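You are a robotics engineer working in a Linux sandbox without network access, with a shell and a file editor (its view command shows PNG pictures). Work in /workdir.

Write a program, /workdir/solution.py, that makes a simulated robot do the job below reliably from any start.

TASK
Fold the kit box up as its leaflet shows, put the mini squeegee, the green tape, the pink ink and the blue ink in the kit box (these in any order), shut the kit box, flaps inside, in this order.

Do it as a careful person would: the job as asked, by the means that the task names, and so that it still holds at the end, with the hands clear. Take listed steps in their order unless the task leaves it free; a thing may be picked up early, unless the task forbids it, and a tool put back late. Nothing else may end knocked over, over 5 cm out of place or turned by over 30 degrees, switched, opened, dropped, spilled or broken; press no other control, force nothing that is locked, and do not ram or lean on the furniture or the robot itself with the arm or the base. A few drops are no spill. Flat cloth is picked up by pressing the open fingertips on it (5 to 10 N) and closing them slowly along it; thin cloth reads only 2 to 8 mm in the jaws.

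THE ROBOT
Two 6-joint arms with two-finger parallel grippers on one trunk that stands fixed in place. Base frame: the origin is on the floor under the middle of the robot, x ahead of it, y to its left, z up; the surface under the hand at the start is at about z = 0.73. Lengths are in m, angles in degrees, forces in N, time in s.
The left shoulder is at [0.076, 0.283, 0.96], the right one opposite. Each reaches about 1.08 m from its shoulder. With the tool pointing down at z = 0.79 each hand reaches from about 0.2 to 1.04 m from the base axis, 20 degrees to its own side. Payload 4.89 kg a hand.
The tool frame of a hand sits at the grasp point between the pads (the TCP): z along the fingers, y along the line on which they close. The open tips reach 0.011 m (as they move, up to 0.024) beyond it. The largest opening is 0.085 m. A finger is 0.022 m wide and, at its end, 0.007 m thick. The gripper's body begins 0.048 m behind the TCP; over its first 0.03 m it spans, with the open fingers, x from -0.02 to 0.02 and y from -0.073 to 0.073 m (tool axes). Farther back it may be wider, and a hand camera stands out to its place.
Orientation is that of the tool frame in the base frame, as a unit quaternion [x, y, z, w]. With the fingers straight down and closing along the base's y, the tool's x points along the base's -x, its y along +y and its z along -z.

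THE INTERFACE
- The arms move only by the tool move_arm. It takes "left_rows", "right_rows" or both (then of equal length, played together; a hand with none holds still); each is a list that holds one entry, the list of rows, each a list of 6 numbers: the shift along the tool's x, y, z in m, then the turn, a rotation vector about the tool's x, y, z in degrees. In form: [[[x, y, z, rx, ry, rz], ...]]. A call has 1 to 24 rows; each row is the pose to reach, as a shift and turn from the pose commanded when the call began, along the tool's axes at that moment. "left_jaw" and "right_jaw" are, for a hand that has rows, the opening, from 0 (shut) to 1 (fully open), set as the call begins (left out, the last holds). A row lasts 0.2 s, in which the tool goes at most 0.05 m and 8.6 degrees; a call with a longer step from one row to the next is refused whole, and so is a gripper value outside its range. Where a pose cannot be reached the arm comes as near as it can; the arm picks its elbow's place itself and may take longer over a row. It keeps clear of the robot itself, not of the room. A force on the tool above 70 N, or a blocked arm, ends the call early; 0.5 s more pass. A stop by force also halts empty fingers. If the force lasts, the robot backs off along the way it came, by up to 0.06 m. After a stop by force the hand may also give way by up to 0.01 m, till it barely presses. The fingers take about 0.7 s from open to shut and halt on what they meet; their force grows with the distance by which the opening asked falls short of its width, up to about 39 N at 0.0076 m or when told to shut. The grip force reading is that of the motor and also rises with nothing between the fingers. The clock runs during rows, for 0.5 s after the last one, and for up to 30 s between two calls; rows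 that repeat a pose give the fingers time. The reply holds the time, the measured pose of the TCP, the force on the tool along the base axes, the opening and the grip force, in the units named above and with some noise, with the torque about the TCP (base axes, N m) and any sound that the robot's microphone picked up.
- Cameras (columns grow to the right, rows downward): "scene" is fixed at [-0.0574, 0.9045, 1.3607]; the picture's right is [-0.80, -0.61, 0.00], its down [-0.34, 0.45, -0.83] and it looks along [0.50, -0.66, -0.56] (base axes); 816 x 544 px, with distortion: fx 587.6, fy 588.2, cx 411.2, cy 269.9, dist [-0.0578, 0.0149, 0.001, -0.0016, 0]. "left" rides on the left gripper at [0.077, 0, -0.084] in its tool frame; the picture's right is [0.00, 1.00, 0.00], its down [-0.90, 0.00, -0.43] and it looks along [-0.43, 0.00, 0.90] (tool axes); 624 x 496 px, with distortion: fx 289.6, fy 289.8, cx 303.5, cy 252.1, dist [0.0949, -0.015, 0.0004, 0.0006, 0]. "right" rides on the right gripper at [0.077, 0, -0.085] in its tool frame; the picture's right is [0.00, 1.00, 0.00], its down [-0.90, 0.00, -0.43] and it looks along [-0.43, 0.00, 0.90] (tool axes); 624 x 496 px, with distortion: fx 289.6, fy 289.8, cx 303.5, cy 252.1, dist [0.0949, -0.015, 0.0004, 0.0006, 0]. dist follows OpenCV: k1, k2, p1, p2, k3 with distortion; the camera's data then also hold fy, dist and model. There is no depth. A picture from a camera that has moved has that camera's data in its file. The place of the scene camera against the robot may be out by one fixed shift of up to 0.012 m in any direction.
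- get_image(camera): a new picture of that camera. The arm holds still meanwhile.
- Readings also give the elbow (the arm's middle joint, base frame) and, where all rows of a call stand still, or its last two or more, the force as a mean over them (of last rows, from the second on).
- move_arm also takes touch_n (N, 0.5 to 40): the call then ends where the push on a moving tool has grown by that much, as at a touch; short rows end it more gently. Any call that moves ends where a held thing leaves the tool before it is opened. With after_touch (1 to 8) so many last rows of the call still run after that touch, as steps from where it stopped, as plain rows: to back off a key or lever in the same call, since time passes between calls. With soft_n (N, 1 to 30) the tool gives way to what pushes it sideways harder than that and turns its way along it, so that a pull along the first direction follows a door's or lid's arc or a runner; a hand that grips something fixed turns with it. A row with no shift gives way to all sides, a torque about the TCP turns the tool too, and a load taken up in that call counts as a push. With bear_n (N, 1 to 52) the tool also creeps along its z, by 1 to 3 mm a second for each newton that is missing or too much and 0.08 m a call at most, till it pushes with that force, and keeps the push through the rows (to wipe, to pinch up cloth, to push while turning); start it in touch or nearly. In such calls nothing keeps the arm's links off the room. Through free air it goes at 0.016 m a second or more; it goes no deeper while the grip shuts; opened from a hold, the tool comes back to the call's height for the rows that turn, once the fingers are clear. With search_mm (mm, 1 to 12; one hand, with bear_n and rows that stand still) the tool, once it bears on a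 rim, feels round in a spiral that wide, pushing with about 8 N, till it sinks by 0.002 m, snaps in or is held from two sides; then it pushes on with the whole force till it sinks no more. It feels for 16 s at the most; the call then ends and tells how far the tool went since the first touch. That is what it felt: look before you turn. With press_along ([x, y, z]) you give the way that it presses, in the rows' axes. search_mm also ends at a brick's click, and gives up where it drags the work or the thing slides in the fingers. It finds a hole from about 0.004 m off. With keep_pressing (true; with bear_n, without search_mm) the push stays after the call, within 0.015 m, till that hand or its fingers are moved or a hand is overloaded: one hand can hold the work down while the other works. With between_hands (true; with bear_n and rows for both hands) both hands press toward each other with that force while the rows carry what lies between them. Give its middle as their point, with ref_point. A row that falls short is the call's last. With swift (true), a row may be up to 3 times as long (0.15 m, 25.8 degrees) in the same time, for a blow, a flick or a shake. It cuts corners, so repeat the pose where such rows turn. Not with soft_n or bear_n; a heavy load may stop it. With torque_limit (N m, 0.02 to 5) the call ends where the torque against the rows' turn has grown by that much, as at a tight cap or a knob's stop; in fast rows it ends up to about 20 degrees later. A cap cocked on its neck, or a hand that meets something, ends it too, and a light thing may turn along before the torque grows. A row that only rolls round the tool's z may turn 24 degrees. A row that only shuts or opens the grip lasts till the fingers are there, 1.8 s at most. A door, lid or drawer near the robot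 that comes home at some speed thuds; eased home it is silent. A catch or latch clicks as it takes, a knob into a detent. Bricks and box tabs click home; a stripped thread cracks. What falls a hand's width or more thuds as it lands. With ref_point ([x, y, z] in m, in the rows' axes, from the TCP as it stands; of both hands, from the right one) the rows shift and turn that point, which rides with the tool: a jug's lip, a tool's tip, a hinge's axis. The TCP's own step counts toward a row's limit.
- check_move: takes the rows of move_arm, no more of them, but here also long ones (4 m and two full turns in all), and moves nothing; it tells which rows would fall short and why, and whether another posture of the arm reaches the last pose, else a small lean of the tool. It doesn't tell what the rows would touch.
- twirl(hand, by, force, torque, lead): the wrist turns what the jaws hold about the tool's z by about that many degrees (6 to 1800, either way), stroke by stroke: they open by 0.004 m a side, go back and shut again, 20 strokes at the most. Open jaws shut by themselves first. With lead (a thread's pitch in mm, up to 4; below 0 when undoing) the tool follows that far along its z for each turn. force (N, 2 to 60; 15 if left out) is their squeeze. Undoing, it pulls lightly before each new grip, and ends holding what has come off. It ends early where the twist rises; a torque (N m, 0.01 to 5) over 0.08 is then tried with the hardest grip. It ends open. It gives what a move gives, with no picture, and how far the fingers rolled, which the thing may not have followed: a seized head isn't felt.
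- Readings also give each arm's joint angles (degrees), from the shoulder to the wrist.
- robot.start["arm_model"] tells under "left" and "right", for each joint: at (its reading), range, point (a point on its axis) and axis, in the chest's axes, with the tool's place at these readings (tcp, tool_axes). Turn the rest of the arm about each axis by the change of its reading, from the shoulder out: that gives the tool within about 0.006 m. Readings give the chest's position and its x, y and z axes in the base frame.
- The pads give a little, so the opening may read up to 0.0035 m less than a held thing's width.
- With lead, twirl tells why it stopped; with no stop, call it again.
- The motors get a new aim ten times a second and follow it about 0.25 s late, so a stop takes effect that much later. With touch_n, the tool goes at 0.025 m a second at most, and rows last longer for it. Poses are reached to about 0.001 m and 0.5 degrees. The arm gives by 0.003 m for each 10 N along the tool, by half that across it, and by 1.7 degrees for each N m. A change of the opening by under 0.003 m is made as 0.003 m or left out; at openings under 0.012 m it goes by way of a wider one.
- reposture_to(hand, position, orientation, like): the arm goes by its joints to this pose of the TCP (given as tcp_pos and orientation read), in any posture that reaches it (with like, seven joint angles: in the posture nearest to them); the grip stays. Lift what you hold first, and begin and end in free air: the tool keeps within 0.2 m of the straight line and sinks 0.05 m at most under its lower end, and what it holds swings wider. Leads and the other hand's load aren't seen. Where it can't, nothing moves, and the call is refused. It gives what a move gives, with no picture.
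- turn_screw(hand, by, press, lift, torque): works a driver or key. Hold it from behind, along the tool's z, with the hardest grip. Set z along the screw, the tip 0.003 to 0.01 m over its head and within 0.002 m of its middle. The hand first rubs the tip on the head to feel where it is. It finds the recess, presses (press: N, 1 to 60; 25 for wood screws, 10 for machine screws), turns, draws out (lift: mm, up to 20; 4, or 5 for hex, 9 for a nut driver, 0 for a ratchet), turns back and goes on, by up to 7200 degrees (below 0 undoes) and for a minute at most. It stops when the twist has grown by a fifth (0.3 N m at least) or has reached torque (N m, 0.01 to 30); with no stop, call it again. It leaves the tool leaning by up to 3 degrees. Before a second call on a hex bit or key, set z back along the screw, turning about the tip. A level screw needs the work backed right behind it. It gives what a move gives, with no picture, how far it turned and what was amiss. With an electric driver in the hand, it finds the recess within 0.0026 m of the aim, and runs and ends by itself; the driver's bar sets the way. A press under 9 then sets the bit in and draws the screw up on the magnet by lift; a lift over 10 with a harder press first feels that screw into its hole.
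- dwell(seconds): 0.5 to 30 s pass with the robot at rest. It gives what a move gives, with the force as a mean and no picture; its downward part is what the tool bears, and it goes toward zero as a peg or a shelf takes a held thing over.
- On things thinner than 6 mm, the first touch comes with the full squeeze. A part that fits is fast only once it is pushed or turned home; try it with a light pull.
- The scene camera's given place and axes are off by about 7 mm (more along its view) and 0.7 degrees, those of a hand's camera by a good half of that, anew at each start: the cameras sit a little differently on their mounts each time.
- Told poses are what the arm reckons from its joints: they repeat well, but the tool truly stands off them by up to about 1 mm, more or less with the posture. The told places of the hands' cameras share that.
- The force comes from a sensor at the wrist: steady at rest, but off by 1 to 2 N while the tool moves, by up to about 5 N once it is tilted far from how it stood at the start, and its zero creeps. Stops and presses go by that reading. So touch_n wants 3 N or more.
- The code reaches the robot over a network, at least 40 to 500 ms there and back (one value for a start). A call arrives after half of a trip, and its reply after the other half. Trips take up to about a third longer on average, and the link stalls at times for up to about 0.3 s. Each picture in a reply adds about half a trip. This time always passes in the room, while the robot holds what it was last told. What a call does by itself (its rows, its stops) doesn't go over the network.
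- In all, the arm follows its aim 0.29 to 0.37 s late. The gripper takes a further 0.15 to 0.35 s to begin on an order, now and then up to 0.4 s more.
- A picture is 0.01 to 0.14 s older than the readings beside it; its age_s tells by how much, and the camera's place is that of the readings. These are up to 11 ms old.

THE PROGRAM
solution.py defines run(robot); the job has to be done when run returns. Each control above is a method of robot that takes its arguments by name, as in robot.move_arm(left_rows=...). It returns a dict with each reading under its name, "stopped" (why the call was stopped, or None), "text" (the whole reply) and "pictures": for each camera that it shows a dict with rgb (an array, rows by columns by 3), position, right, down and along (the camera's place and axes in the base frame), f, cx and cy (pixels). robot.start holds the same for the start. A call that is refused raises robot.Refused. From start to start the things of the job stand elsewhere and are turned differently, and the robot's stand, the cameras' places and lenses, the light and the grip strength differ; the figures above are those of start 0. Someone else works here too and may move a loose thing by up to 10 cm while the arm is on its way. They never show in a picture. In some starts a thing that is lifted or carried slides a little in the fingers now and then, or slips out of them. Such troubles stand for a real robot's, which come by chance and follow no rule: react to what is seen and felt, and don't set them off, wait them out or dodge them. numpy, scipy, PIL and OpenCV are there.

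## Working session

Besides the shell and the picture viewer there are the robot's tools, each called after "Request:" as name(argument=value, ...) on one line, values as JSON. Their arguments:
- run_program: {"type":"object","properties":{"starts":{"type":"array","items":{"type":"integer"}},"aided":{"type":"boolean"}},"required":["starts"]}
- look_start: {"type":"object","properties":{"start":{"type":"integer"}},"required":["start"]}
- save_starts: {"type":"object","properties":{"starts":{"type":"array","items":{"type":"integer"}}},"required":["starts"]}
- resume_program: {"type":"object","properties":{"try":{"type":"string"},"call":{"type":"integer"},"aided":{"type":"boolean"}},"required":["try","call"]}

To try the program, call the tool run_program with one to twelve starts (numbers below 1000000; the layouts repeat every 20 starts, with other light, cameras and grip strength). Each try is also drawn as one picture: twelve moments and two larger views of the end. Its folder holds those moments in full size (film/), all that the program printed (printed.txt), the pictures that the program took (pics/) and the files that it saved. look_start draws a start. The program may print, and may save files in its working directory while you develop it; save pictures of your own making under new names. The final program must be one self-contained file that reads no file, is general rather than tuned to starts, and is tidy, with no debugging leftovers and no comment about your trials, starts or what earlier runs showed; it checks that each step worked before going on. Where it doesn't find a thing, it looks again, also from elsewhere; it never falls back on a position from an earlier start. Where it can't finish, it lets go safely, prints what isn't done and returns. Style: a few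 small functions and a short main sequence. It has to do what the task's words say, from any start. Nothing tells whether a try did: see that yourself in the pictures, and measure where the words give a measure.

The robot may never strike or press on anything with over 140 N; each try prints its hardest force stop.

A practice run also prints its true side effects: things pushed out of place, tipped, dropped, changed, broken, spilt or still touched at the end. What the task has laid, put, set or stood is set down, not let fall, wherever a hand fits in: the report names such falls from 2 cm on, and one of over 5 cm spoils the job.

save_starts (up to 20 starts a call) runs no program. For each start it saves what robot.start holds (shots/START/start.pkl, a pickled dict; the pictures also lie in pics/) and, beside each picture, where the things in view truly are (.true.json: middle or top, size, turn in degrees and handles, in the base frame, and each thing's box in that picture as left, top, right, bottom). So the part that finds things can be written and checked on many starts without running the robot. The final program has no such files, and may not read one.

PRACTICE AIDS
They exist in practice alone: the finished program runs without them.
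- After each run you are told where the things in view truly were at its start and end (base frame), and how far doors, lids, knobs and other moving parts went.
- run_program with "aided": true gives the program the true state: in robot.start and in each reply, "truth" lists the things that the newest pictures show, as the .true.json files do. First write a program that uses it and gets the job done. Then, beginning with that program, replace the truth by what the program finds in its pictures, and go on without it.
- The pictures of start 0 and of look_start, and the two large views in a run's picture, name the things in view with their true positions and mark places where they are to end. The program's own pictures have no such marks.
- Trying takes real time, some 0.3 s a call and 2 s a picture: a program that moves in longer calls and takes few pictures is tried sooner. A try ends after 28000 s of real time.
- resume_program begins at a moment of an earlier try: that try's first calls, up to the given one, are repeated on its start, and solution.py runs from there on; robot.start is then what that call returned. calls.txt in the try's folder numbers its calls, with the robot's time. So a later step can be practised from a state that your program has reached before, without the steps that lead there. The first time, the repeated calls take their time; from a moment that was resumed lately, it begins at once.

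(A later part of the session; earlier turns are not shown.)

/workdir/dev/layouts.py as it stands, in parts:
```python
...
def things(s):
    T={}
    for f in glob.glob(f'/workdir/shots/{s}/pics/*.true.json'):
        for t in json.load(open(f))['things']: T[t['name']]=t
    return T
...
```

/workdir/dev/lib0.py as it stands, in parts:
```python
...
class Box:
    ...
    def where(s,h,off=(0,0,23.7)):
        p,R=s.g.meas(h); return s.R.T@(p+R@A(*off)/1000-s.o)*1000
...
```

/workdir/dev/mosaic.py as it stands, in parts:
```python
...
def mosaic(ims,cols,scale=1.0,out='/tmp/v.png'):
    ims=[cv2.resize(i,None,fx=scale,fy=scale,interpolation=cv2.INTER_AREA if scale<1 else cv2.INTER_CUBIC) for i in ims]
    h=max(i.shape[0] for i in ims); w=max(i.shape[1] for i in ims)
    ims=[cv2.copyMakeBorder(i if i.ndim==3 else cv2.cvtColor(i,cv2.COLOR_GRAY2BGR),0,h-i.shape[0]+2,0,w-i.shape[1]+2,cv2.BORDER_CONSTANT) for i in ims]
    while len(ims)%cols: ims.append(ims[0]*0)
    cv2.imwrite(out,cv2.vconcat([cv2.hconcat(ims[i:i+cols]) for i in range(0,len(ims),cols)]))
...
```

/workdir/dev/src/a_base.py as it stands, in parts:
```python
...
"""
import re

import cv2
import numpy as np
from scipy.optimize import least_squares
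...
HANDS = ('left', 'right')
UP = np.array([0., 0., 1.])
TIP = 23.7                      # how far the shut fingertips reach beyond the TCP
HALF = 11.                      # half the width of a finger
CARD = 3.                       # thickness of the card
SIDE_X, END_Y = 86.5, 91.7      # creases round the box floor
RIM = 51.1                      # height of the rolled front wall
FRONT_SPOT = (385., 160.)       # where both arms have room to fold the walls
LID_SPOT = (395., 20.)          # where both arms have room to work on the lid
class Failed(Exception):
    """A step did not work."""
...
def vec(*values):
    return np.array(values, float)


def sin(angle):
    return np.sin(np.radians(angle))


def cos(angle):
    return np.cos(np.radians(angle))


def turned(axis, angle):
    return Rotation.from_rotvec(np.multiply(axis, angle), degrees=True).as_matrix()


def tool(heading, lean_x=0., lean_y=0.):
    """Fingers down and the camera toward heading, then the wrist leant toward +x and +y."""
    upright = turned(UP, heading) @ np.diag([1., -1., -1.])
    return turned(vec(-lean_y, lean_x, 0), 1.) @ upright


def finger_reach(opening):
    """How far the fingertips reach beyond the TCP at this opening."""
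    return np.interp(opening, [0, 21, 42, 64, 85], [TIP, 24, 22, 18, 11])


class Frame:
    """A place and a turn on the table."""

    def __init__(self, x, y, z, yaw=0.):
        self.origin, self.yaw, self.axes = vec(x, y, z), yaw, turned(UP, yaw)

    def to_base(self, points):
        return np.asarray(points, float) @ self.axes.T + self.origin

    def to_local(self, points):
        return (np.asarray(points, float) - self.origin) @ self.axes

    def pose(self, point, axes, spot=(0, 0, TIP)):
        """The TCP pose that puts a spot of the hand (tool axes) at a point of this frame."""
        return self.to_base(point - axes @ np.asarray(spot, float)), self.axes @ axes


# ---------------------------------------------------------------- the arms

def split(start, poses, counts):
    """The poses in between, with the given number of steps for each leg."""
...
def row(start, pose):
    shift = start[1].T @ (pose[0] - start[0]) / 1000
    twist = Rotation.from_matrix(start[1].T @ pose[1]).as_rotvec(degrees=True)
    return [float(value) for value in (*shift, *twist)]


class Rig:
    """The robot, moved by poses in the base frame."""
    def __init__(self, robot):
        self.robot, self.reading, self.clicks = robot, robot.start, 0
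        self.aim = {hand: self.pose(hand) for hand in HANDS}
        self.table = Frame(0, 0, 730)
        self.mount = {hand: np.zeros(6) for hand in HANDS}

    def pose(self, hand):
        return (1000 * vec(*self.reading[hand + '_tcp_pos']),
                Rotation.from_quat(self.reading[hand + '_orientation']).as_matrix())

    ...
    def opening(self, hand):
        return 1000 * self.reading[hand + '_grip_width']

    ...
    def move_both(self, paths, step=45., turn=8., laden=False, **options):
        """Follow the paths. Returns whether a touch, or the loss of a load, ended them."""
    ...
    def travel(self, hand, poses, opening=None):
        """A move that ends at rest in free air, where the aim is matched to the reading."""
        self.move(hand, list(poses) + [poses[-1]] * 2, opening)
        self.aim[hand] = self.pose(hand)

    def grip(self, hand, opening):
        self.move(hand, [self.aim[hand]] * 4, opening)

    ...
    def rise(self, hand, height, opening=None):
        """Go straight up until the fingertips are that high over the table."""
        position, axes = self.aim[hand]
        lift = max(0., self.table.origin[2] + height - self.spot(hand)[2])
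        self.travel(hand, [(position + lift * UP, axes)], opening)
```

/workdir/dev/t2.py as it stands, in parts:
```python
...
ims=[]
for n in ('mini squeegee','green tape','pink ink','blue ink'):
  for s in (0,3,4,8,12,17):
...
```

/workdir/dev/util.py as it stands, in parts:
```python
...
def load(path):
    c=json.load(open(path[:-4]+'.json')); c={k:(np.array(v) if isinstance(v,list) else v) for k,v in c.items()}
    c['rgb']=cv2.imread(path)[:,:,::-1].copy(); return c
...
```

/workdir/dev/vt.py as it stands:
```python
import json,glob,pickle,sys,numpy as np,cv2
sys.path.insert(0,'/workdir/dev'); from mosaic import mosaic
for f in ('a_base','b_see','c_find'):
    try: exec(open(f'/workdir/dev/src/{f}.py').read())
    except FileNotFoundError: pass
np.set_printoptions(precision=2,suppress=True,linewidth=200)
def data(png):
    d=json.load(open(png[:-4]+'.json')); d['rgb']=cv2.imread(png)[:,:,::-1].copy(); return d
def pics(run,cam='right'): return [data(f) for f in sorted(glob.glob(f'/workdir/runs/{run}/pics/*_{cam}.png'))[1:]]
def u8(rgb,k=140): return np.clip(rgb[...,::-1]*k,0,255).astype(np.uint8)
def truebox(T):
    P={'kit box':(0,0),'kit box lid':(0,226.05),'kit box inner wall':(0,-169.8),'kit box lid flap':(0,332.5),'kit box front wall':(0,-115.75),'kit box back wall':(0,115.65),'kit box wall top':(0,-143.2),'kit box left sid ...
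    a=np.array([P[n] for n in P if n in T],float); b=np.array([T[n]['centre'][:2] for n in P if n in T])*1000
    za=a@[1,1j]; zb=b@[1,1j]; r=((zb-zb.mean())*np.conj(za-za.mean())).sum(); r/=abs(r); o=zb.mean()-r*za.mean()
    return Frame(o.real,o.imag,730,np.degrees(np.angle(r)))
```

View /tmp/v.png

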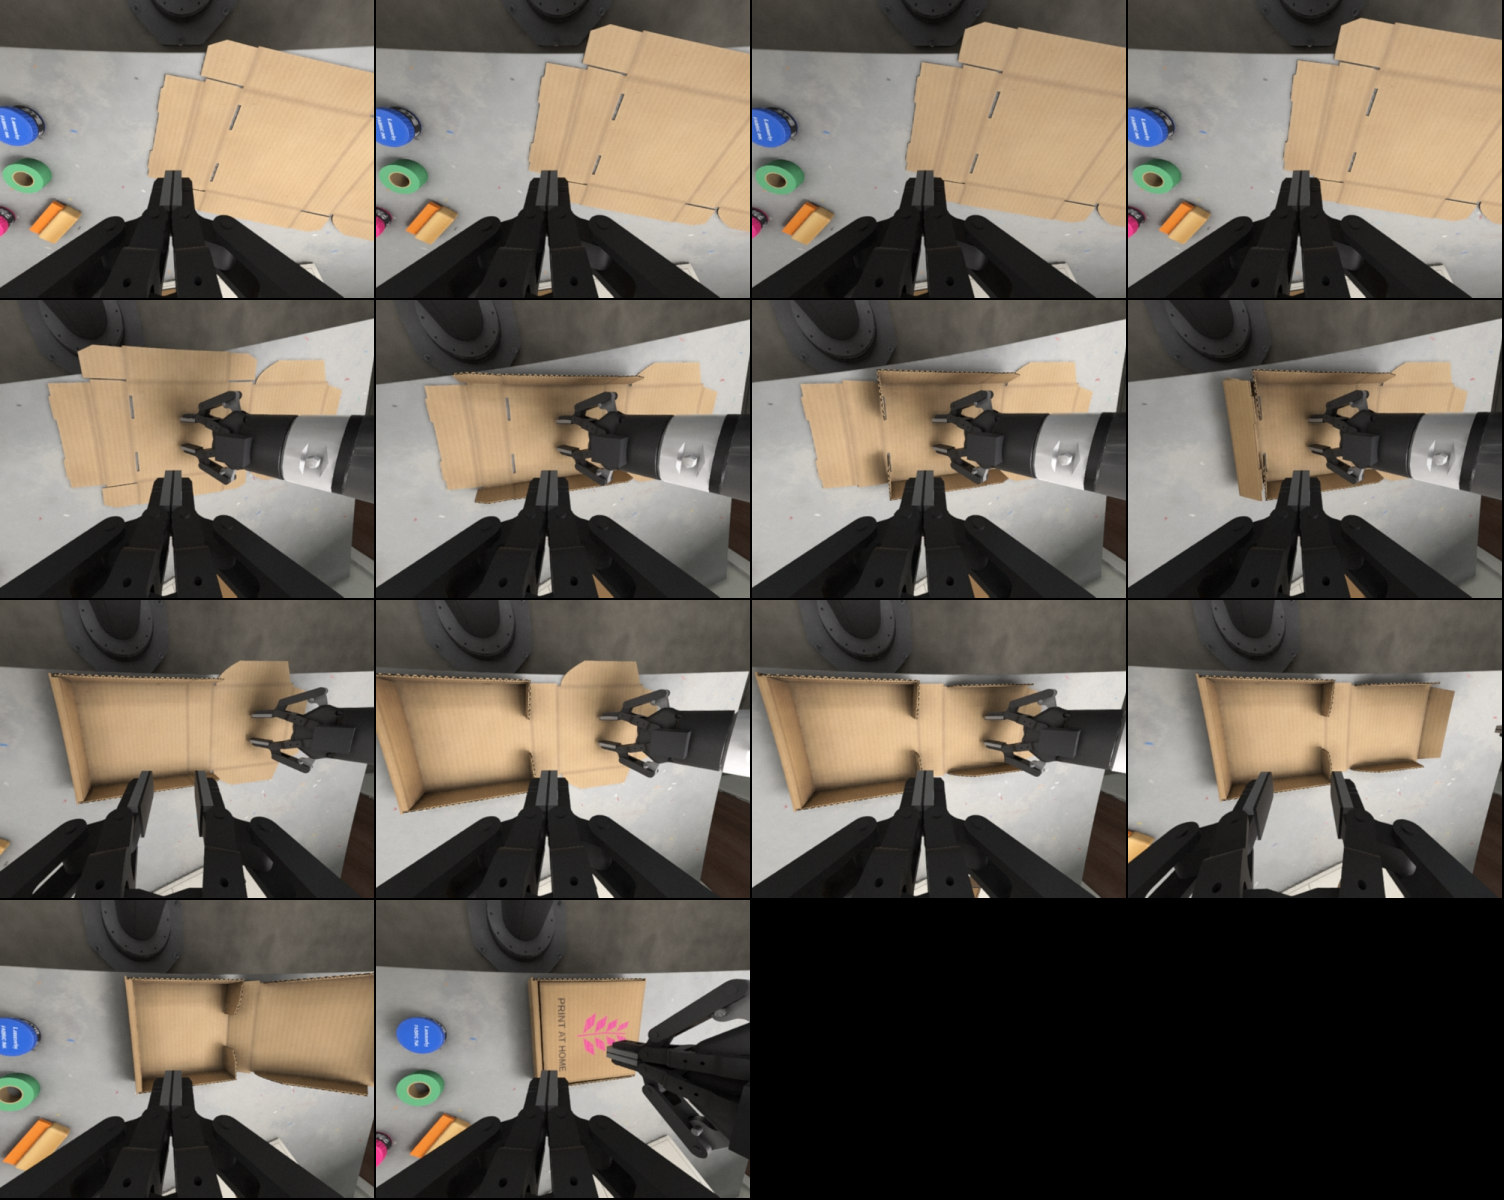

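```bash
cd /workdir/dev/src; python3 - <<'EOF'
s=open('a_base.py').read()
s=s.replace("import re\n\n","import re\nfrom collections import namedtuple\n\n")
s=s.replace("""HALF = 11.                      # half the width of a finger
""","""HALF = 11.                      # half the width of a finger
CAMERA = (77., 0., -85.)        # place of a hand's camera, in the tool's axes
""")
s=s.replace("""        self.table = Frame(0, 0, 730)
        self.mount = {hand: np.zeros(6) for hand in HANDS}
""","""        self.mount, self.white = {hand: np.zeros(6) for hand in HANDS}, {}
        self.box = None
""")
s=s.replace("""CARD = 3. ""","""TABLE_Z = 730.                  # height of the table top
CARD = 3. """)
s=s.replace('''    def __init__(self, x, y, z, yaw=0.):
        self.origin, self.yaw, self.axes = vec(x, y, z), yaw, turned(UP, yaw)
''','''    def __init__(self, x, y, yaw=0.):
        self.origin, self.yaw, self.axes = vec(x, y, TABLE_Z), yaw, turned(UP, yaw)

    def toward(self, other, share):
        x, y, _ = self.origin + share * (other.origin - self.origin)
        return Frame(x, y, self.yaw + share * (other.yaw - self.yaw))

    def near(self, other, distance, angle=360.):
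        return np.linalg.norm(self.origin - other.origin) < distance and abs(self.yaw - other.yaw) < angle
''')
s=s.replace("""# ---------------------------------------------------------------- the arms
""","""TABLE = Frame(0, 0)


# ---------------------------------------------------------------- the arms
""")
s=s.replace("self.table.origin[2]","TABLE_Z")
s=s.replace('''    def grip(self, hand, opening):''','''    def reaches(self, hand, poses):
        rows = {hand + '_rows': [[row(self.aim[hand], pose) for pose in poses]]}
        return 'every row is in reach' in self.robot.check_move(**rows)['text']

    def grip(self, hand, opening):''')
open('a_base.py','w').write(s)
EOF
cat > b_see.py <<'EOF'


# ---------------------------------------------------------------- pictures

CELL = 2.                       # size of a cell in a map of the table
MAP_X, MAP_Y = np.meshgrid(np.arange(150., 810., CELL), np.arange(-520., 740., CELL), indexing='ij')


def map_cells(points):
    """Columns and rows in the map, of points in the base frame."""
    return (np.asarray(points)[..., 1::-1] - (MAP_Y[0, 0], MAP_X[0, 0])) / CELL


def draw(shapes, margin=0.):
    """A map of polygons in the base frame, grown by a margin."""
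    mask = np.zeros(MAP_X.shape, np.uint8)
    for shape in shapes:
        cv2.fillPoly(mask, [np.int32(map_cells(shape) * 16)], 1, shift=4)
    return room(mask) <= margin


def room(mask):
    """How far each cell of a map is from the mask."""
    return CELL * cv2.distanceTransform(np.uint8(mask == 0), cv2.DIST_L2, 5)


def read_map(values, points):
    columns, rows = np.int32(np.round(map_cells(points))).T
    return values[np.clip(rows, 0, values.shape[0] - 1), np.clip(columns, 0, values.shape[1] - 1)]


class Picture:
    """A picture of a hand camera. A mount is a shift and a turn of the camera, in its own axes."""

    def __init__(self, data, mount, white):
        self.position = 1000 * vec(*data['position'])
        self.axes = np.array([data['right'], data['down'], data['along']], float)
        self.focal, self.centre = vec(data['f'], data['fy']), vec(data['cx'], data['cy'])
        self.lens, self.mount = data['dist'], mount
        self.rgb = np.asarray(data['rgb'], np.float32) / np.float32(white)

    def eye(self):
        return self.position + self.mount[:3] @ self.axes

    def project(self, points):
        seen = (points - self.eye()) @ self.axes.T @ turned(self.mount[3:], 1.)
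        depth = np.maximum(seen[..., 2], 1.)
        x, y = np.clip(seen[..., 0] / depth, -2, 2), np.clip(seen[..., 1] / depth, -2, 2)
        k1, k2, p1, p2, k3 = self.lens
        rr = x * x + y * y
        spread = np.minimum(rr, 2.5)
        gain = 1 + spread * (k1 + spread * (k2 + spread * k3))
        return self.centre + self.focal * np.stack([x * gain + 2 * p1 * x * y + p2 * (rr + 2 * x * x),
                                                    y * gain + 2 * p2 * x * y + p1 * (rr + 2 * y * y)], -1)

    def at(self, points):
        """The colours in front of a grid of points; black outside the picture."""
        return cv2.remap(self.rgb, np.float32(self.project(points)), None, cv2.INTER_LINEAR)

    def from_above(self, height=0.):
        """A map of the colours, true to scale at that height over the table."""
        return self.at(np.stack([MAP_X, MAP_Y, np.full_like(MAP_X, TABLE_Z + height)], -1))


def tint(rgb):
    """How much browner than the table a colour is: about 0.18 for card."""
    return (rgb[..., 0] - rgb[..., 2]) / (rgb[..., 0] + rgb[..., 2] + .05)


def brown(rgb):
    """Red less blue: about 0.35 for card in the light, and near 0 for the table, floor or hand."""
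    return rgb[..., 0] - rgb[..., 2]


def table_colour(data):
    """The colour of the table in a picture that shows much of it."""
    rgb = np.float32(data['rgb'][:300]).reshape(-1, 3)
    rgb = rgb[rgb.max(1) > .6 * np.median(rgb.max(1))]
    tints = tint(rgb)
    return np.median(rgb[np.abs(tints - np.percentile(tints, 25)) < .03], 0)


def look(rig, hand, poses):
    """Take a picture, with the jaws open, at the end of this path."""
    rig.travel(hand, poses, opening=85)
    data = rig.robot.get_image(camera=hand)['pictures'][hand]
    if hand not in rig.white:
        rig.white[hand] = table_colour(data)
    return Picture(data, rig.mount[hand], rig.white[hand])
EOF
cat > c_find.py <<'EOF'


# ---------------------------------------------------------------- finding the box

def mirrored(half):
    half = np.array([(x, y, 0) for x, y in half], float)
    return np.vstack([half, half[::-1] * (-1, 1, 1)])


BLANK = mirrored(((81, -194), (84, -148.5), (123, -148.5), (133, -128), (135, -88), (135, 88),
                  (133, 123.5), (123, 143.5), (84, 146), (104, 157), (116, 172), (122, 190),
                  (122, 292), (82, 304), (77, 312.5), (66, 352.8)))
TRAY = mirrored(((89, -93), (89, 90)))
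# Straight stretches of the outline on the side x > 0: start, end and height.
FRONT_EDGES = (((0, -193), (26, -193), CARD), ((32, -195.8), (62, -195.8), CARD),
               ((81.2, -189), (83.7, -153), CARD))
SIDE_EDGES = (((93, -148.6), (119, -148.6), CARD), ((133, -124), (133, -94), CARD),
              ((134.8, -84), (134.8, 84), CARD), ((133, 94), (133, 120), CARD))
LID_EDGES = (((122, 195), (122, 287), CARD), ((75.8, 317), (67.2, 348.5), CARD),
             ((62, 352.8), (0, 352.8), CARD))
BLANK_EDGES = FRONT_EDGES + SIDE_EDGES + LID_EDGES
WALL_EDGES = (((0, -93), (78, -93), 50), ((88.5, -80), (88.5, 80), 50))


def match_shape(pictures, shape, height):
    """Where a shape best fits the card in the pictures, or None."""
    maps = [picture.from_above(height)[::2, ::2] for picture in pictures]
    card = np.clip(sum(np.clip((tint(rgb) - .1) * 20, -1, 1) * (rgb.max(-1) > .4) for rgb in maps), -1, 1)
    half = int(np.abs(shape).max() / (2 * CELL)) + 15
    card = cv2.copyMakeBorder(np.float32(card), *[half] * 4, cv2.BORDER_CONSTANT)
    best, found = .5, None
    for yaw in range(-44, 45, 2):
        corners = (shape @ turned(UP, yaw).T)[:, 1::-1] / (2 * CELL) + half
        inside = cv2.fillPoly(np.zeros((2 * half + 1,) * 2, np.float32), [np.int32(corners * 16)], 1, shift=4)
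        template = 2 * inside - cv2.dilate(inside, np.ones((11, 11)))
        scores = cv2.matchTemplate(card, template, cv2.TM_CCORR) / np.abs(template).sum()
        peak = np.unravel_index(scores.argmax(), scores.shape)
        if scores[peak] > best:
            best, found = scores[peak], Frame(MAP_X[::2, ::2][peak], MAP_Y[::2, ::2][peak], yaw)
    return found


def edge_points(edges, spacing=6.):
    """Points on top of the edges and of their mirror images, and the way out of the card there."""
    points, normals = [], []
    for start, end, height in edges:
        along = vec(*end) - start
        length = np.linalg.norm(along)
        for point in np.linspace(start, end, int(length / spacing) + 1):
            for side in (1, -1):
                points.append((side * point[0], point[1], height))
                normals.append((side * along[1] / length, -along[0] / length, 0))
    return np.array(points), np.array(normals)


def find_edges(picture, box, points, normals, search):
    """Where the card ends near each point. Returns the points found, their normals and pixels."""
    facing = ((box.to_local(picture.eye()) - points) * normals).sum(1) > 0
    points = np.where(facing[:, None], points * (1, 1, 0), points)
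    offsets = np.arange(-search - 4, search + 4.01, .25)
    colours = picture.at(box.to_base(points[:, None] + offsets[:, None] * normals[:, None]))
    profile = cv2.blur(brown(colours), (3, 1))
    inner, outer = profile[:, :10].mean(1), profile[:, -6:].mean(1)
    card = profile > (inner + outer)[:, None] / 2
    ends = offsets[-1] + .125 - .25 * card[:, ::-1].argmax(1)
    good = ((inner > .12) & (outer < .4 * inner) & (outer > -.1) & (np.abs(ends) < search + 1)
            & (colours[:, -6:].max(-1).min(1) > .3))
    pixels = picture.project(box.to_base(points + ends[:, None] * normals))
    return points[good], normals[good], pixels[good]


def misfit(picture, box, points, normals, pixels):
    """By how many pixels each edge lies beside the place where it should be."""
    here = picture.project(box.to_base(points))
    along = picture.project(box.to_base(points + np.cross(UP, normals))) - here
    return ((pixels - here) * along[:, ::-1] * (-1, 1)).sum(1) / np.linalg.norm(along, axis=1)


def fit_edges(pictures, box, edges, calibrate=False):
    """The box, fitted to these edges, or None. Can fit the mount of the camera as well."""
    points, normals = edge_points(edges)
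    mount = pictures[0].mount

    def residuals(values):
        if calibrate:
            mount[:] = values[3:]
        return np.concatenate([misfit(picture, Frame(*values[:3]), *edge) for picture, edge in zip(pictures, found)]
                              + [values[3:] / (4, 4, 4, .5, .5, .5) if calibrate else []])

    for search in (12, 6, 3, 3):
        found = [find_edges(picture, box, points, normals, search) for picture in pictures]
        if (np.abs(np.vstack([edge[1] for edge in found])[:, :2]) > .8).sum(0).min() < 8:
            return None
        start = np.r_[box.origin[:2], box.yaw, mount if calibrate else []]
        values = least_squares(residuals, start, loss='soft_l1', f_scale=.4).x
        box = Frame(*values[:3])
    return box if np.median(np.abs(residuals(values))) < 1 else None


def shows_card(picture, box, start, end):
    """Whether card is seen along this line of the box frame."""
    colours = picture.at(box.to_base(np.linspace(start, end, 20))[None])[0]
    colours = colours[colours.max(1) > .25]
    return len(colours) < 4 or np.mean((tint(colours) > .11) & (brown(colours) > .12)) > .3


# ---------------------------------------------------------------- finding the things

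# Hue and least saturation of the coloured part, its size, its height and the depth of its side;
# then the size of the whole thing, the height of the fingertips on it and its place in the box.
Thing = namedtuple('Thing', 'hue saturation patch height side size grip place')
THINGS = {
    'green tape': Thing(140, .22, (52, 52), 19, 19, (52, 52), 5, (-24, 45)),
    'pink ink': Thing(330, .3, (50, 50), 28, 10, (50, 50), 16, (45, 45)),
    'blue ink': Thing(222, .35, (50, 50), 28, 10, (50, 50), 16, (-45, -35)),
    'mini squeegee': Thing(22, .6, (80, 18), 12, 0, (80, 50), 4, (24, -25)),
}


def is_round(thing):
    return thing.size[0] == thing.size[1]


def footprint(thing, frame, height=0.):
    length, width = thing.size
    if is_round(thing):
        return frame.to_base([(width / 2 * cos(a), width / 2 * sin(a), height) for a in range(0, 360, 20)])
    return frame.to_base(mirrored(((length / 2, -width / 2), (length / 2, width / 2))) + height * UP)


def find_thing(picture, thing):
    """Where the thing lies, by the patch of its colour that has the right size, or None."""
    rgb = picture.from_above(thing.height)
    hue, saturation, value = cv2.split(cv2.cvtColor(rgb, cv2.COLOR_RGB2HSV))
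    mask = (np.abs((hue - thing.hue + 180) % 360 - 180) < 25) & (saturation > thing.saturation) & (value > .4)
    mask = cv2.morphologyEx(np.uint8(mask), cv2.MORPH_OPEN, np.ones((2, 2)), anchor=(0, 0))
    best, found = 12., None
    for contour in cv2.findContours(mask, cv2.RETR_EXTERNAL, cv2.CHAIN_APPROX_NONE)[0]:
        corners = cv2.boxPoints(cv2.minAreaRect(contour))[:, ::-1] * CELL + (MAP_X[0, 0], MAP_Y[0, 0])
        across, along = sorted(np.diff(corners[:3], axis=0), key=np.linalg.norm)
        error = np.abs(np.linalg.norm([along, across], axis=1) + CELL - thing.patch).max()
        if error < best:
            eye, middle = picture.eye(), corners.mean(0)
            middle += (middle - eye[:2]) * thing.side / 2 / (eye[2] - TABLE_Z)
            best, found = error, Frame(*middle, np.degrees(np.arctan2(along[1], along[0])))
    return found if found is None or is_round(thing) else with_handle(picture, thing, found)


def with_handle(picture, thing, blade):
    """The whole squeegee, from its blade: the wooden handle lies on one side of it."""
    def wood(side):
        points = [[(x, side * y, 18) for x in range(-35, 36, 5)] for y in range(13, 40, 3)]
        return np.minimum(brown(picture.at(blade.to_base(points))), .4).mean()

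    shift = max((1, -1), key=wood) * (thing.size[1] - thing.patch[1]) / 2
    return Frame(*blade.to_base((0, shift, 0))[:2], blade.yaw)


def bare_table(picture):
    """Map of the cells that show nothing but plain table."""
    rgb = cv2.medianBlur(picture.from_above(), 3)
    light = rgb.mean(-1)
    rough = cv2.morphologyEx(light, cv2.MORPH_GRADIENT, np.ones((3, 3)))
    return (np.ptp(rgb, axis=-1) < .15 * light) & (light > .5) & (rough < .14 * light)


class Survey:
    """What lies where on the table."""

    def __init__(self, pictures, box, shape):
        self.things, known = {}, [box.to_base(shape)]
        for name, thing in THINGS.items():
            seen = [(picture, frame) for picture in pictures if (frame := find_thing(picture, thing))]
            if seen:
                self.things[name] = min(seen, key=lambda s: np.linalg.norm(s[0].eye() - s[1].origin))[1]
                known.append(footprint(thing, self.things[name]))
        free = np.any([bare_table(picture) for picture in pictures], 0) | draw(known, 16)
        count, labels, stats, _ = cv2.connectedComponentsWithStats(np.uint8(~free))
        free |= (stats[:, cv2.CC_STAT_AREA] * CELL ** 2 < 250)[labels]
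        labels = cv2.connectedComponents(np.uint8(free), connectivity=4)[1]
        self.clutter = labels != read_map(labels, box.origin)
        self.tall = (room(room(~self.clutter) > 35) < 40) & (MAP_X > 500)

    def obstacles(self, but):
        return self.clutter | draw([footprint(THINGS[name], frame) for name, frame in self.things.items() if name != but])
EOF
cat > e_move.py <<'EOF'


# ---------------------------------------------------------------- looking round

SURVEY_VIEWS = [TABLE.pose(eye, tool(180), CAMERA) for eye in ((320, -170, 545), (330, 200, 500))]
CLOSE_VIEWS = [TABLE.pose(eye, tool(heading), CAMERA) for eye, heading in
               (((375, 275, 325), 135), ((400, 45, 385), 270), ((435, 120, 355), 330))]
OTHER_VIEWS = [TABLE.pose(eye, tool(225), CAMERA) for eye in ((480, -200, 450), (400, 50, 450))]


def stand_aside(rig):
    """Both hands up, and the left one out of the right camera's way."""
    for hand in HANDS:
        rig.rise(hand, 280)
    rig.travel('left', [TABLE.pose((500, 520, 310), tool(180))])


def look_round(rig, views):
    return [look(rig, 'right', [view]) for view in views]


def find_box(rig, shape, edges, pictures, calibrate=False):
    """Find the box anew in these pictures, or else in more of them."""
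    for views in ([], OTHER_VIEWS, SURVEY_VIEWS):
        pictures = pictures * (views is not SURVEY_VIEWS) + look_round(rig, views)
        rough = match_shape(pictures, shape, edges[0][2])
        box = rough and fit_edges(pictures, rough, edges, calibrate)
        if box:
            rig.box = box
            return
    raise Failed('the kit box is not to be seen')


def survey_table(rig, shape, names, pictures):
    """A survey in which the named things are found, with more pictures if need be."""
    for views in ([], OTHER_VIEWS[:1], OTHER_VIEWS[1:], CLOSE_VIEWS[1:2]):
        pictures = pictures + look_round(rig, views)
        survey = Survey(pictures, rig.box, shape)
        if all(name in survey.things for name in names):
            return survey
    raise Failed('not to be seen: ' + ', '.join(name for name in names if name not in survey.things))


# ---------------------------------------------------------------- moving the things

def grasp(thing, frame, height=0.):
    """The right hand on a thing whose underside is at that height; the camera is toward its x."""
    return frame.pose((0, 0, thing.grip + height), tool(0), (0, 0, finger_reach(thing.size[1])))


def grasps(survey, name, frame):
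    """Ways to have the hand on a thing there, each with a score for its room; the best first."""
    thing = THINGS[name]
    low, tall = room(survey.obstacles(name)), room(survey.tall)
    fingers = [(x, side * (thing.size[1] / 2 + y), 0) for side in (1, -1) for x in (-HALF, 0, HALF) for y in (8, 15)]
    body = mirrored(((0, -73), (20, -73), (20, 73), (0, 73))).tolist() + [(-55, -35, 0), (-55, 35, 0), (100, 0, 0)]
    headings = range(135, 316, 15) if is_round(thing) else [h for h in frame.yaw % 180 + vec(0, 180) if 95 < h < 340]
    ways = [Frame(*frame.origin[:2], heading) for heading in headings]
    return sorted(((min(read_map(low, way.to_base(fingers)).min(), 12) / 12
                    + min(read_map(tall, way.to_base(body)).min(), 30) / 15
                    - abs(way.yaw - 240) / 1000, way) for way in ways), key=lambda way: -way[0])


def in_reach(rig, name, ways):
    for _, way in ways:
        if rig.reaches('right', [grasp(THINGS[name], way, height) for height in (170, 60, 0)]):
            return way
    return None


def on_near_side(pose):
    """The same pose drawn back from the far side of the table, where tall things stand."""
    return np.minimum(pose[0], (480, np.inf, np.inf)), pose[1]


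def pick_up(rig, survey, name):
    """Look at the thing from close by and take it. Returns whether it is in the hand."""
    thing, frame = THINGS[name], survey.things[name]
    for _ in range(4):
        way = in_reach(rig, name, grasps(survey, name, frame))
        if way is None:
            raise Failed(f'the {name} is out of reach')
        above = grasp(thing, way, 170)
        frame = find_thing(look(rig, 'right', [on_near_side(above), above]), thing)
        if frame is None:
            return False
        twist = 0 if is_round(thing) else (frame.yaw - way.yaw + 90) % 180 - 90
        if frame.near(way, 12) and abs(twist) < 12:
            break
    else:
        return False
    way, width = Frame(*frame.origin[:2], way.yaw + twist), thing.size[1]
    rig.move('right', [grasp(thing, way, 36 - thing.grip)], opening=width + 16)
    if not rig.move('right', [grasp(thing, way)], step=8, touch_n=6):
        rig.grip('right', width - 9)
        if abs(rig.opening('right') - width) < 5:
            return True
        rig.grip('right', width + 16)
    rig.rise('right', 110)
    return False


def set_down(rig, name, place, floor, height):
    """Carry the thing over at that height and lower it until it stands on the floor there."""
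    thing = THINGS[name]
    position, axes = rig.aim['right']
    lifted, above = (vec(*position[:2], grasp(thing, place, height)[0][2]), axes), grasp(thing, place, height)
    path = [lifted, on_near_side(lifted), on_near_side(above), above]
    if not rig.move('right', path, step=30, laden=True):
        rig.move('right', [grasp(thing, place, floor - 2)], step=8, touch_n=5, laden=True)
    rig.grip('right', thing.size[1] + 8)
    rig.rise('right', 130)
    rig.move('right', [on_near_side(rig.aim['right'])])


def free_place(rig, survey, name, zone):
    """The nearest spot outside the zone where there is room for the thing and the hand."""
    thing, (x, y, _) = THINGS[name], survey.things[name].origin
    need = 55 if is_round(thing) else 62
    score = (np.minimum(room(survey.obstacles(name)), need) + np.minimum(room(survey.tall), 90) / 3
             - np.hypot(MAP_X - x, MAP_Y - y) / 25)
    radius = 30 if is_round(thing) else 50
    score[(room(zone) < radius) | (room(survey.obstacles(name)) < radius + 4) | (MAP_Y < -380)] = -np.inf
    while np.isfinite(score.max()):
        peak = np.unravel_index(score.argmax(), score.shape)
        ways = grasps(survey, name, Frame(MAP_X[peak], MAP_Y[peak], 90))
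        place = in_reach(rig, name, ways[:2])
        if place:
            return place
        score[np.hypot(MAP_X - MAP_X[peak], MAP_Y - MAP_Y[peak]) < 25] = -np.inf
    raise Failed(f'there is no room to put the {name} aside')


# ---------------------------------------------------------------- making room

def work_zone(box):
    """Where the blank will slide, and where the hands will work on it."""
    stages = [box.toward(Frame(*FRONT_SPOT), share) for share in np.linspace(0, 1, 15)]
    finger = mirrored(((110, -182), (110, -140)))
    return (draw([stage.to_base(shape) for stage in stages for shape in (BLANK, finger)], 10)
            | draw([Frame(*LID_SPOT).to_base(mirrored(((175, -130), (175, 500))))]))


def cage(box, slack, height):
    """The left jaws round a corner of the flap, the right finger in the opposite nook."""
    out = vec(cos(53), sin(53), 0)
    return {'left': box.pose(vec(66, 352.8, height) + (slack - 8) * out, tool(233), (0, 0, finger_reach(50))),
            'right': box.pose(vec(-91, -159.6, height) - slack * out, tool(270))}


def slide_blank(rig, goal):
    """Take the blank loosely between both hands and slide it over the table."""
    box = rig.box

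    def move(*stages, **options):
        rig.move_both({hand: [stage[hand] for stage in stages] for hand in HANDS}, **options)

    rig.travel('right', [cage(box, 9, 280)['right'], cage(box, 9, 60)['right']], opening=0)
    rig.travel('left', [cage(box, 9, 300)['left'], cage(box, 9, 60)['left']], opening=50)
    move(cage(box, 9, 8), cage(box, 9, .3), cage(box, 1, .3))
    move(*[cage(box.toward(goal, share), 1, .3) for share in np.linspace(.1, 1, 10)], step=12, turn=2)
    move(cage(goal, 8, .3), cage(goal, 8, 60))
    stand_aside(rig)


def make_room(rig):
    """Put aside what is in the way, and slide the blank to where both hands reach all of it."""
    stand_aside(rig)
    find_box(rig, BLANK, BLANK_EDGES, look_round(rig, SURVEY_VIEWS + CLOSE_VIEWS), calibrate=True)
    goal = Frame(*FRONT_SPOT)
    for _ in range(16):
        pictures = look_round(rig, SURVEY_VIEWS)
        find_box(rig, BLANK, BLANK_EDGES, pictures)
        survey, zone = survey_table(rig, BLANK, THINGS, pictures), work_zone(rig.box)
        in_way = [name for name, frame in survey.things.items() if (draw([footprint(THINGS[name], frame)]) & zone).any()]
        if in_way:
            name = max(in_way, key=lambda name: grasps(survey, name, survey.things[name])[0][0])
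            place = free_place(rig, survey, name, zone)
            if pick_up(rig, survey, name):
                set_down(rig, name, place, 0, 38)
        elif rig.box.near(goal, 15, 3):
            return
        else:
            slide_blank(rig, goal)
    raise Failed('no room could be made for the blank')
EOF
cat > dev_aided.py <<'EOF'


# ================= dev overlay
np.set_printoptions(precision=1,suppress=True,linewidth=200)
SHORT={'left side':'LS','right side':'RS','left front ear':'LFE','right front ear':'RFE','left back ear':'LBE','right back ear':'RBE','front wall':'FW','wall top':'WT','inner wall':'IW','back wall':'BW','lid':'LID','left lid wing':'LW','right lid wing':'RW','lid flap':'FL'}
class Spy:
    def __init__(s,robot): s.r=robot; s.start=robot.start; s.T={}; s.n=0; s.Refused=robot.Refused; s.note(robot.start); s.fmax=0; s.log=[]
    def note(s,r):
        for t in r.get('truth',[]): s.T[t['name']]=t
    def __getattr__(s,name):
        f=getattr(s.r,name)
        def call(**k):
            r=f(**k); s.n+=1; s.note(r)
            if name=='get_image': s.log.append((s.n,k['camera'],dict(s.T)))
            if name=='move_arm':
                s.fmax=max(s.fmax,*[np.linalg.norm(r[h+'_wrist_force']) for h in HANDS if h+'_rows' in k and 'bear_n' not in k],0)
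                ex=[l[:130] for l in r['text'].split('\n') if not l.startswith(('time_s','left_','right_','chest','left joints','right joints','stops so far')) and 'changed by as much' not in l and ('left the tool' not in l or VERBOSE)]
                if ex: print('   !',s.n,ex)
            return r
        return call
VERBOSE=False
def show(rig,tag,only=None):
    T=rig.robot.T; k=T.get('kit box')
    an=' '.join(f"{v}{T['kit box '+n]['now']:.0f}" for n,v in SHORT.items() if 'kit box '+n in T and abs(T['kit box '+n]['now'])>1.5 and (only is None or v in only))
    b=rig.box
    print(f"#{rig.robot.n} {tag} F{rig.robot.fmax:.0f}",b and f"[{b.origin[0]:.0f},{b.origin[1]:.0f},{b.yaw:.1f}]",k and b and f"err({b.origin[0]-k['centre'][0]*1000:.1f},{b.origin[1]-k['centre'][1]*1000:.1f})",an); rig.robot.fmax=0
def trace(name,fmt):
    f=globals()[name]
    def g(*a,**k):
        r=f(*a,**k); fmt(r,*a); return r
    globals()[name]=g
def fr(f): return f and f"({f.origin[0]:.0f},{f.origin[1]:.0f},{f.yaw:.0f})"
def dump(rig):
    import pickle; pickle.dump((rig.robot.log,rig.mount,rig.white),open('log.pkl','wb'))
EOF
cat > /tmp/run.py <<'EOF'
trace('find_box',lambda r,rig,*a:show(rig,'box'))
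trace('pick_up',lambda r,rig,s,n:print(' pick',n,fr(s.things[n]),r,'w%.1f'%rig.opening('right')))
trace('set_down',lambda r,rig,n,p,*a:print(' set',fr(p)))
def run(robot):
    rig=Rig(Spy(robot))
    try: make_room(rig)
    except Failed as e: print('FAILED',e)
    dump(rig)
EOF
cat > ../build.sh <<'EOF'
#!/bin/sh
cd /workdir/dev/src; cat a_base.py b_see.py c_find.py d_fold.py e_move.py $(ls f_main.py 2>/dev/null) "$@" > /workdir/solution.py; python3 -c "import ast;exec(open('/workdir/solution.py').read())"
EOF
chmod +x ../build.sh; ../build.sh dev_aided.py /tmp/run.py
cd ..; sed -i 's/return Frame(o.real,o.imag,730,/return Frame(o.real,o.imag,/' vt.py; sed -i "s/for f in ('a_base','b_see','c_find')/for f in ('a_base','b_see','c_find','d_fold','e_move')/" vt.py
cat > t3.py <<'EOF'
from vt import *
import time
ims=[]
for s in (0,3,4,8,12,17):
    D=pics(f'042_start{s}'); T=pickle.load(open(f'/workdir/runs/042_start{s}/truth.pkl','rb')); tb=truebox(T)
    mount=np.zeros(6); w=table_colour(D[0]); P=[Picture(d,mount,w) for d in D]
    t0=time.time()
    e=lambda b:b and np.r_[b.origin[:2]-tb.origin[:2],b.yaw-tb.yaw]
    b=match_shape(P,BLANK,3); b1=fit_edges(P,b,BLANK_EDGES,True); b2=fit_edges(P[:2],b,BLANK_EDGES)
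    S=Survey(P[:2],b1,BLANK)
    print(s,e(b),e(b1),e(b2),mount,'%.1f'%(time.time()-t0))
    print('    ',{n[:4]:np.r_[f.origin[:2]-np.array(T[n]['centre'][:2])*1000,(f.yaw-T[n]['yaw']+90)%180-90 if 'sq' in n else []] for n,f in S.things.items() if n in T})
    im=u8(P[0].from_above()); m=im.max(-1)<40; im[m]=u8(P[1].from_above())[m]
    im[S.clutter]=im[S.clutter]//2+(0,0,120); im[S.tall]=im[S.tall]//2+(120,0,0); z=work_zone(b1); im[z]=im[z]//4*3+(0,60,0)
    for n,f in S.things.items(): cv2.polylines(im,[np.int32(map_cells(footprint(THINGS[n],f)))],1,(255,255,255))
    ims.append(im[::-1,::-1].copy())
mosaic(ims,2)
EOF
python3 t3.py
```

```text
0 [ 0.53  1.16 -1.3 ] [ 0.39 -0.27 -0.08] [ 0.39 -0.14 -0.05] [-1.17  0.94  0.48  0.26  0.1  -0.26] 1.5
     {'gree': array([-2.62, -3.95]), 'pink': array([-1.45, -2.27]), 'blue': array([-2.4 , -2.75]), 'mini': array([-2.7 , -2.52, -0.4 ])}
3 [ 1.25 -0.    1.08] [ 0.04  0.51 -0.03] [ 0.03  0.69 -0.02] [-0.27 -1.44  2.97 -0.21  0.16  0.21] 1.3
     {'gree': array([-0.66, -2.18]), 'pink': array([ 3.65, -1.98]), 'blue': array([-2.86, -2.34]), 'mini': array([-3.11, -2.44, -0.57])}
4 [-1.36  4.17  0.58] [ 0.03  0.95 -0.01] [ 0.02  1.11 -0.02] [ 0.2  -1.35  4.55  0.04 -0.4   0.02] 1.3
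     {'gree': array([-1.96, -1.71]), 'pink': array([-2.39, -1.83]), 'blue': array([-1.81, -1.16]), 'mini': array([-2.82, -1.75,  0.56])}
8 [-0.42 -2.84  0.88] [-1.91 -0.44 -0.03] [-1.95 -0.28  0.  ] [-0.69  1.77 -8.32 -0.    0.13 -0.13] 1.2
     {'gree': array([-3.87, -2.63]), 'pink': array([-3.64, -2.52]), 'mini': array([-5.11, -1.15,  0.01])}
12 [-1.96  2.43  1.09] [-0.75  0.19  0.11] [-1.02  0.27  0.14] [-2.18  0.86  0.68 -0.11  0.02 -0.08] 1.4
     {'gree': array([-2.93, -3.68]), 'pink': array([-4.23, -3.05]), 'blue': array([-2.92, -1.97]), 'mini': array([-4.03, -2.99, -0.13])}
17 [-2.04 -1.68 -0.41] [-0.48  1.66  0.17] [-0.54  1.88  0.2 ] [-0.01  1.76 -5.95  0.1   0.05  0.06] 1.4
     {'gree': array([-1.86, -2.42]), 'pink': array([-2.05, -1.82]), 'blue': array([-2.25, -1.79]), 'mini': array([-2.43, -2.27, -0.35])}
```

View /tmp/v.png

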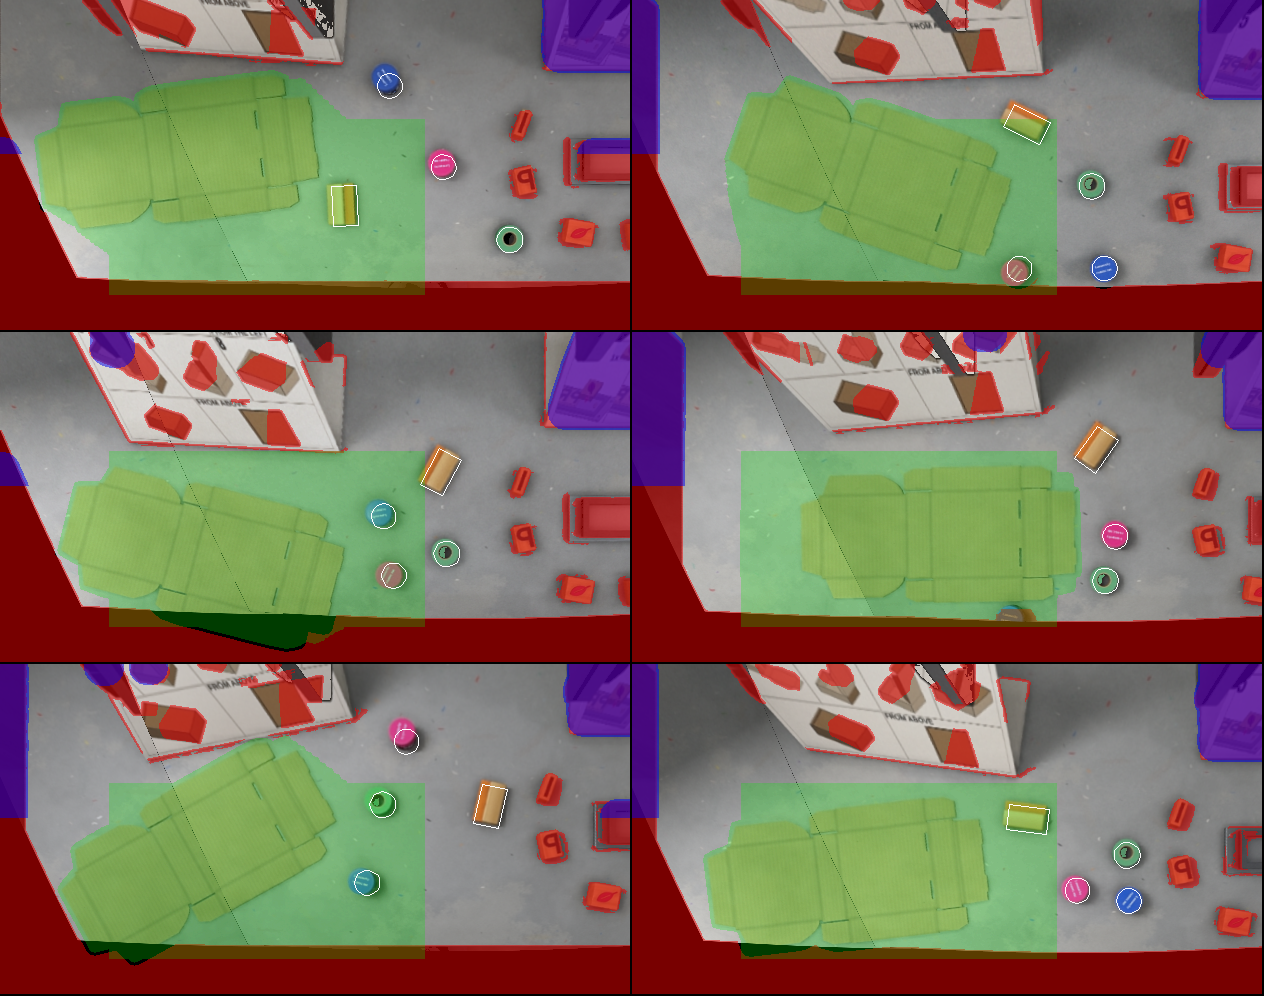

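```bash
cd /workdir/dev; python3 - <<'EOF'
s=open('src/c_find.py').read()
s=s.replace("np.ones((2, 2)), anchor=(0, 0))","np.ones((3, 3)))")
a=s.index('def bare_table'); b=s.index('    def obstacles')
s=s[:a]+'''def open_table(picture, known, box):
    """Map of the plain table round the box, counting the known things in with it."""
    rgb = cv2.blur(picture.from_above(), (2, 2))
    light = rgb.mean(-1)
    rough = cv2.morphologyEx(light, cv2.MORPH_GRADIENT, np.ones((3, 3)))
    plain = known | (np.ptp(rgb, axis=-1) < .15 * light) & (light > .5) & (rough < .13 * light)
    _, labels, stats, _ = cv2.connectedComponentsWithStats(np.uint8(~plain))
    specks = stats[:, [cv2.CC_STAT_WIDTH, cv2.CC_STAT_HEIGHT]].max(1) * CELL < 22
    labels = cv2.connectedComponents(np.uint8(room(~plain & ~specks[labels]) > 9))[1]
    return room(labels == read_map(labels, box.origin)) <= 9


class Survey:
    """What lies where on the table."""

    def __init__(self, pictures, box, shape):
        self.things, known = {}, [box.to_base(shape)]
        for name, thing in THINGS.items():
            seen = [(picture, frame) for picture in pictures if (frame := find_thing(picture, thing))]
            if seen:
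                self.things[name] = min(seen, key=lambda s: np.linalg.norm(s[0].eye() - s[1].origin))[1]
                known.append(footprint(thing, self.things[name]))
        self.clutter = ~np.any([open_table(picture, draw(known, 14), box) for picture in pictures], 0)
        self.tall = (room(room(~self.clutter) > 45) < 50) & (MAP_X > 500)

'''+s[b:]
open('src/c_find.py','w').write(s)
EOF
python3 t3.py | grep gree
```

```text
     {'gree': array([-0.58, -1.91]), 'pink': array([ 0.57, -0.25]), 'blue': array([-0.38, -0.73]), 'mini': array([-0.7 , -0.52, -0.4 ])}
     {'gree': array([ 1.38, -0.14]), 'pink': array([5.67, 0.04]), 'blue': array([-0.84, -0.32]), 'mini': array([-1.11, -0.44, -0.57])}
     {'gree': array([0.08, 0.33]), 'pink': array([-0.37,  0.19]), 'blue': array([0.21, 0.87]), 'mini': array([-0.89,  0.28,  0.56])}
     {'gree': array([-1.84, -0.6 ]), 'pink': array([-1.62, -0.5 ]), 'mini': array([-3.11,  0.85,  0.01])}
     {'gree': array([ 1.23, -1.25]), 'pink': array([-2.21, -1.03]), 'blue': array([-0.9 , -0.96]), 'mini': array([-2.03, -0.99, -0.13])}
     {'gree': array([ 0.18, -0.38]), 'pink': array([-0.03,  0.2 ]), 'blue': array([-0.23,  0.23]), 'mini': array([-0.43, -0.27, -0.35])}
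```

View /tmp/v.png

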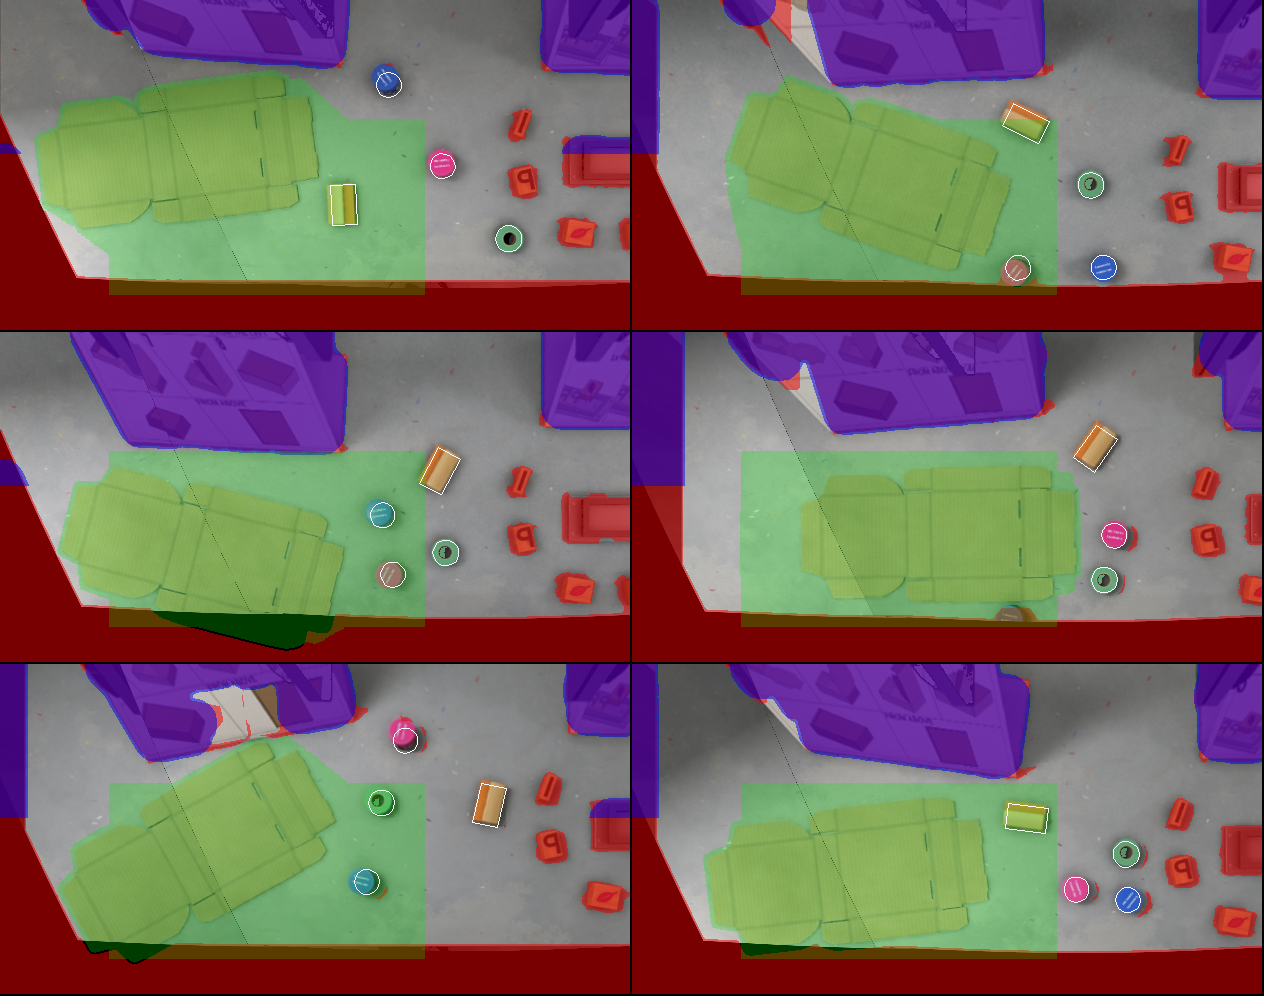

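```bash
cd /workdir/dev; ./build.sh dev_aided.py /tmp/run.py
```

```text
(no output)
```

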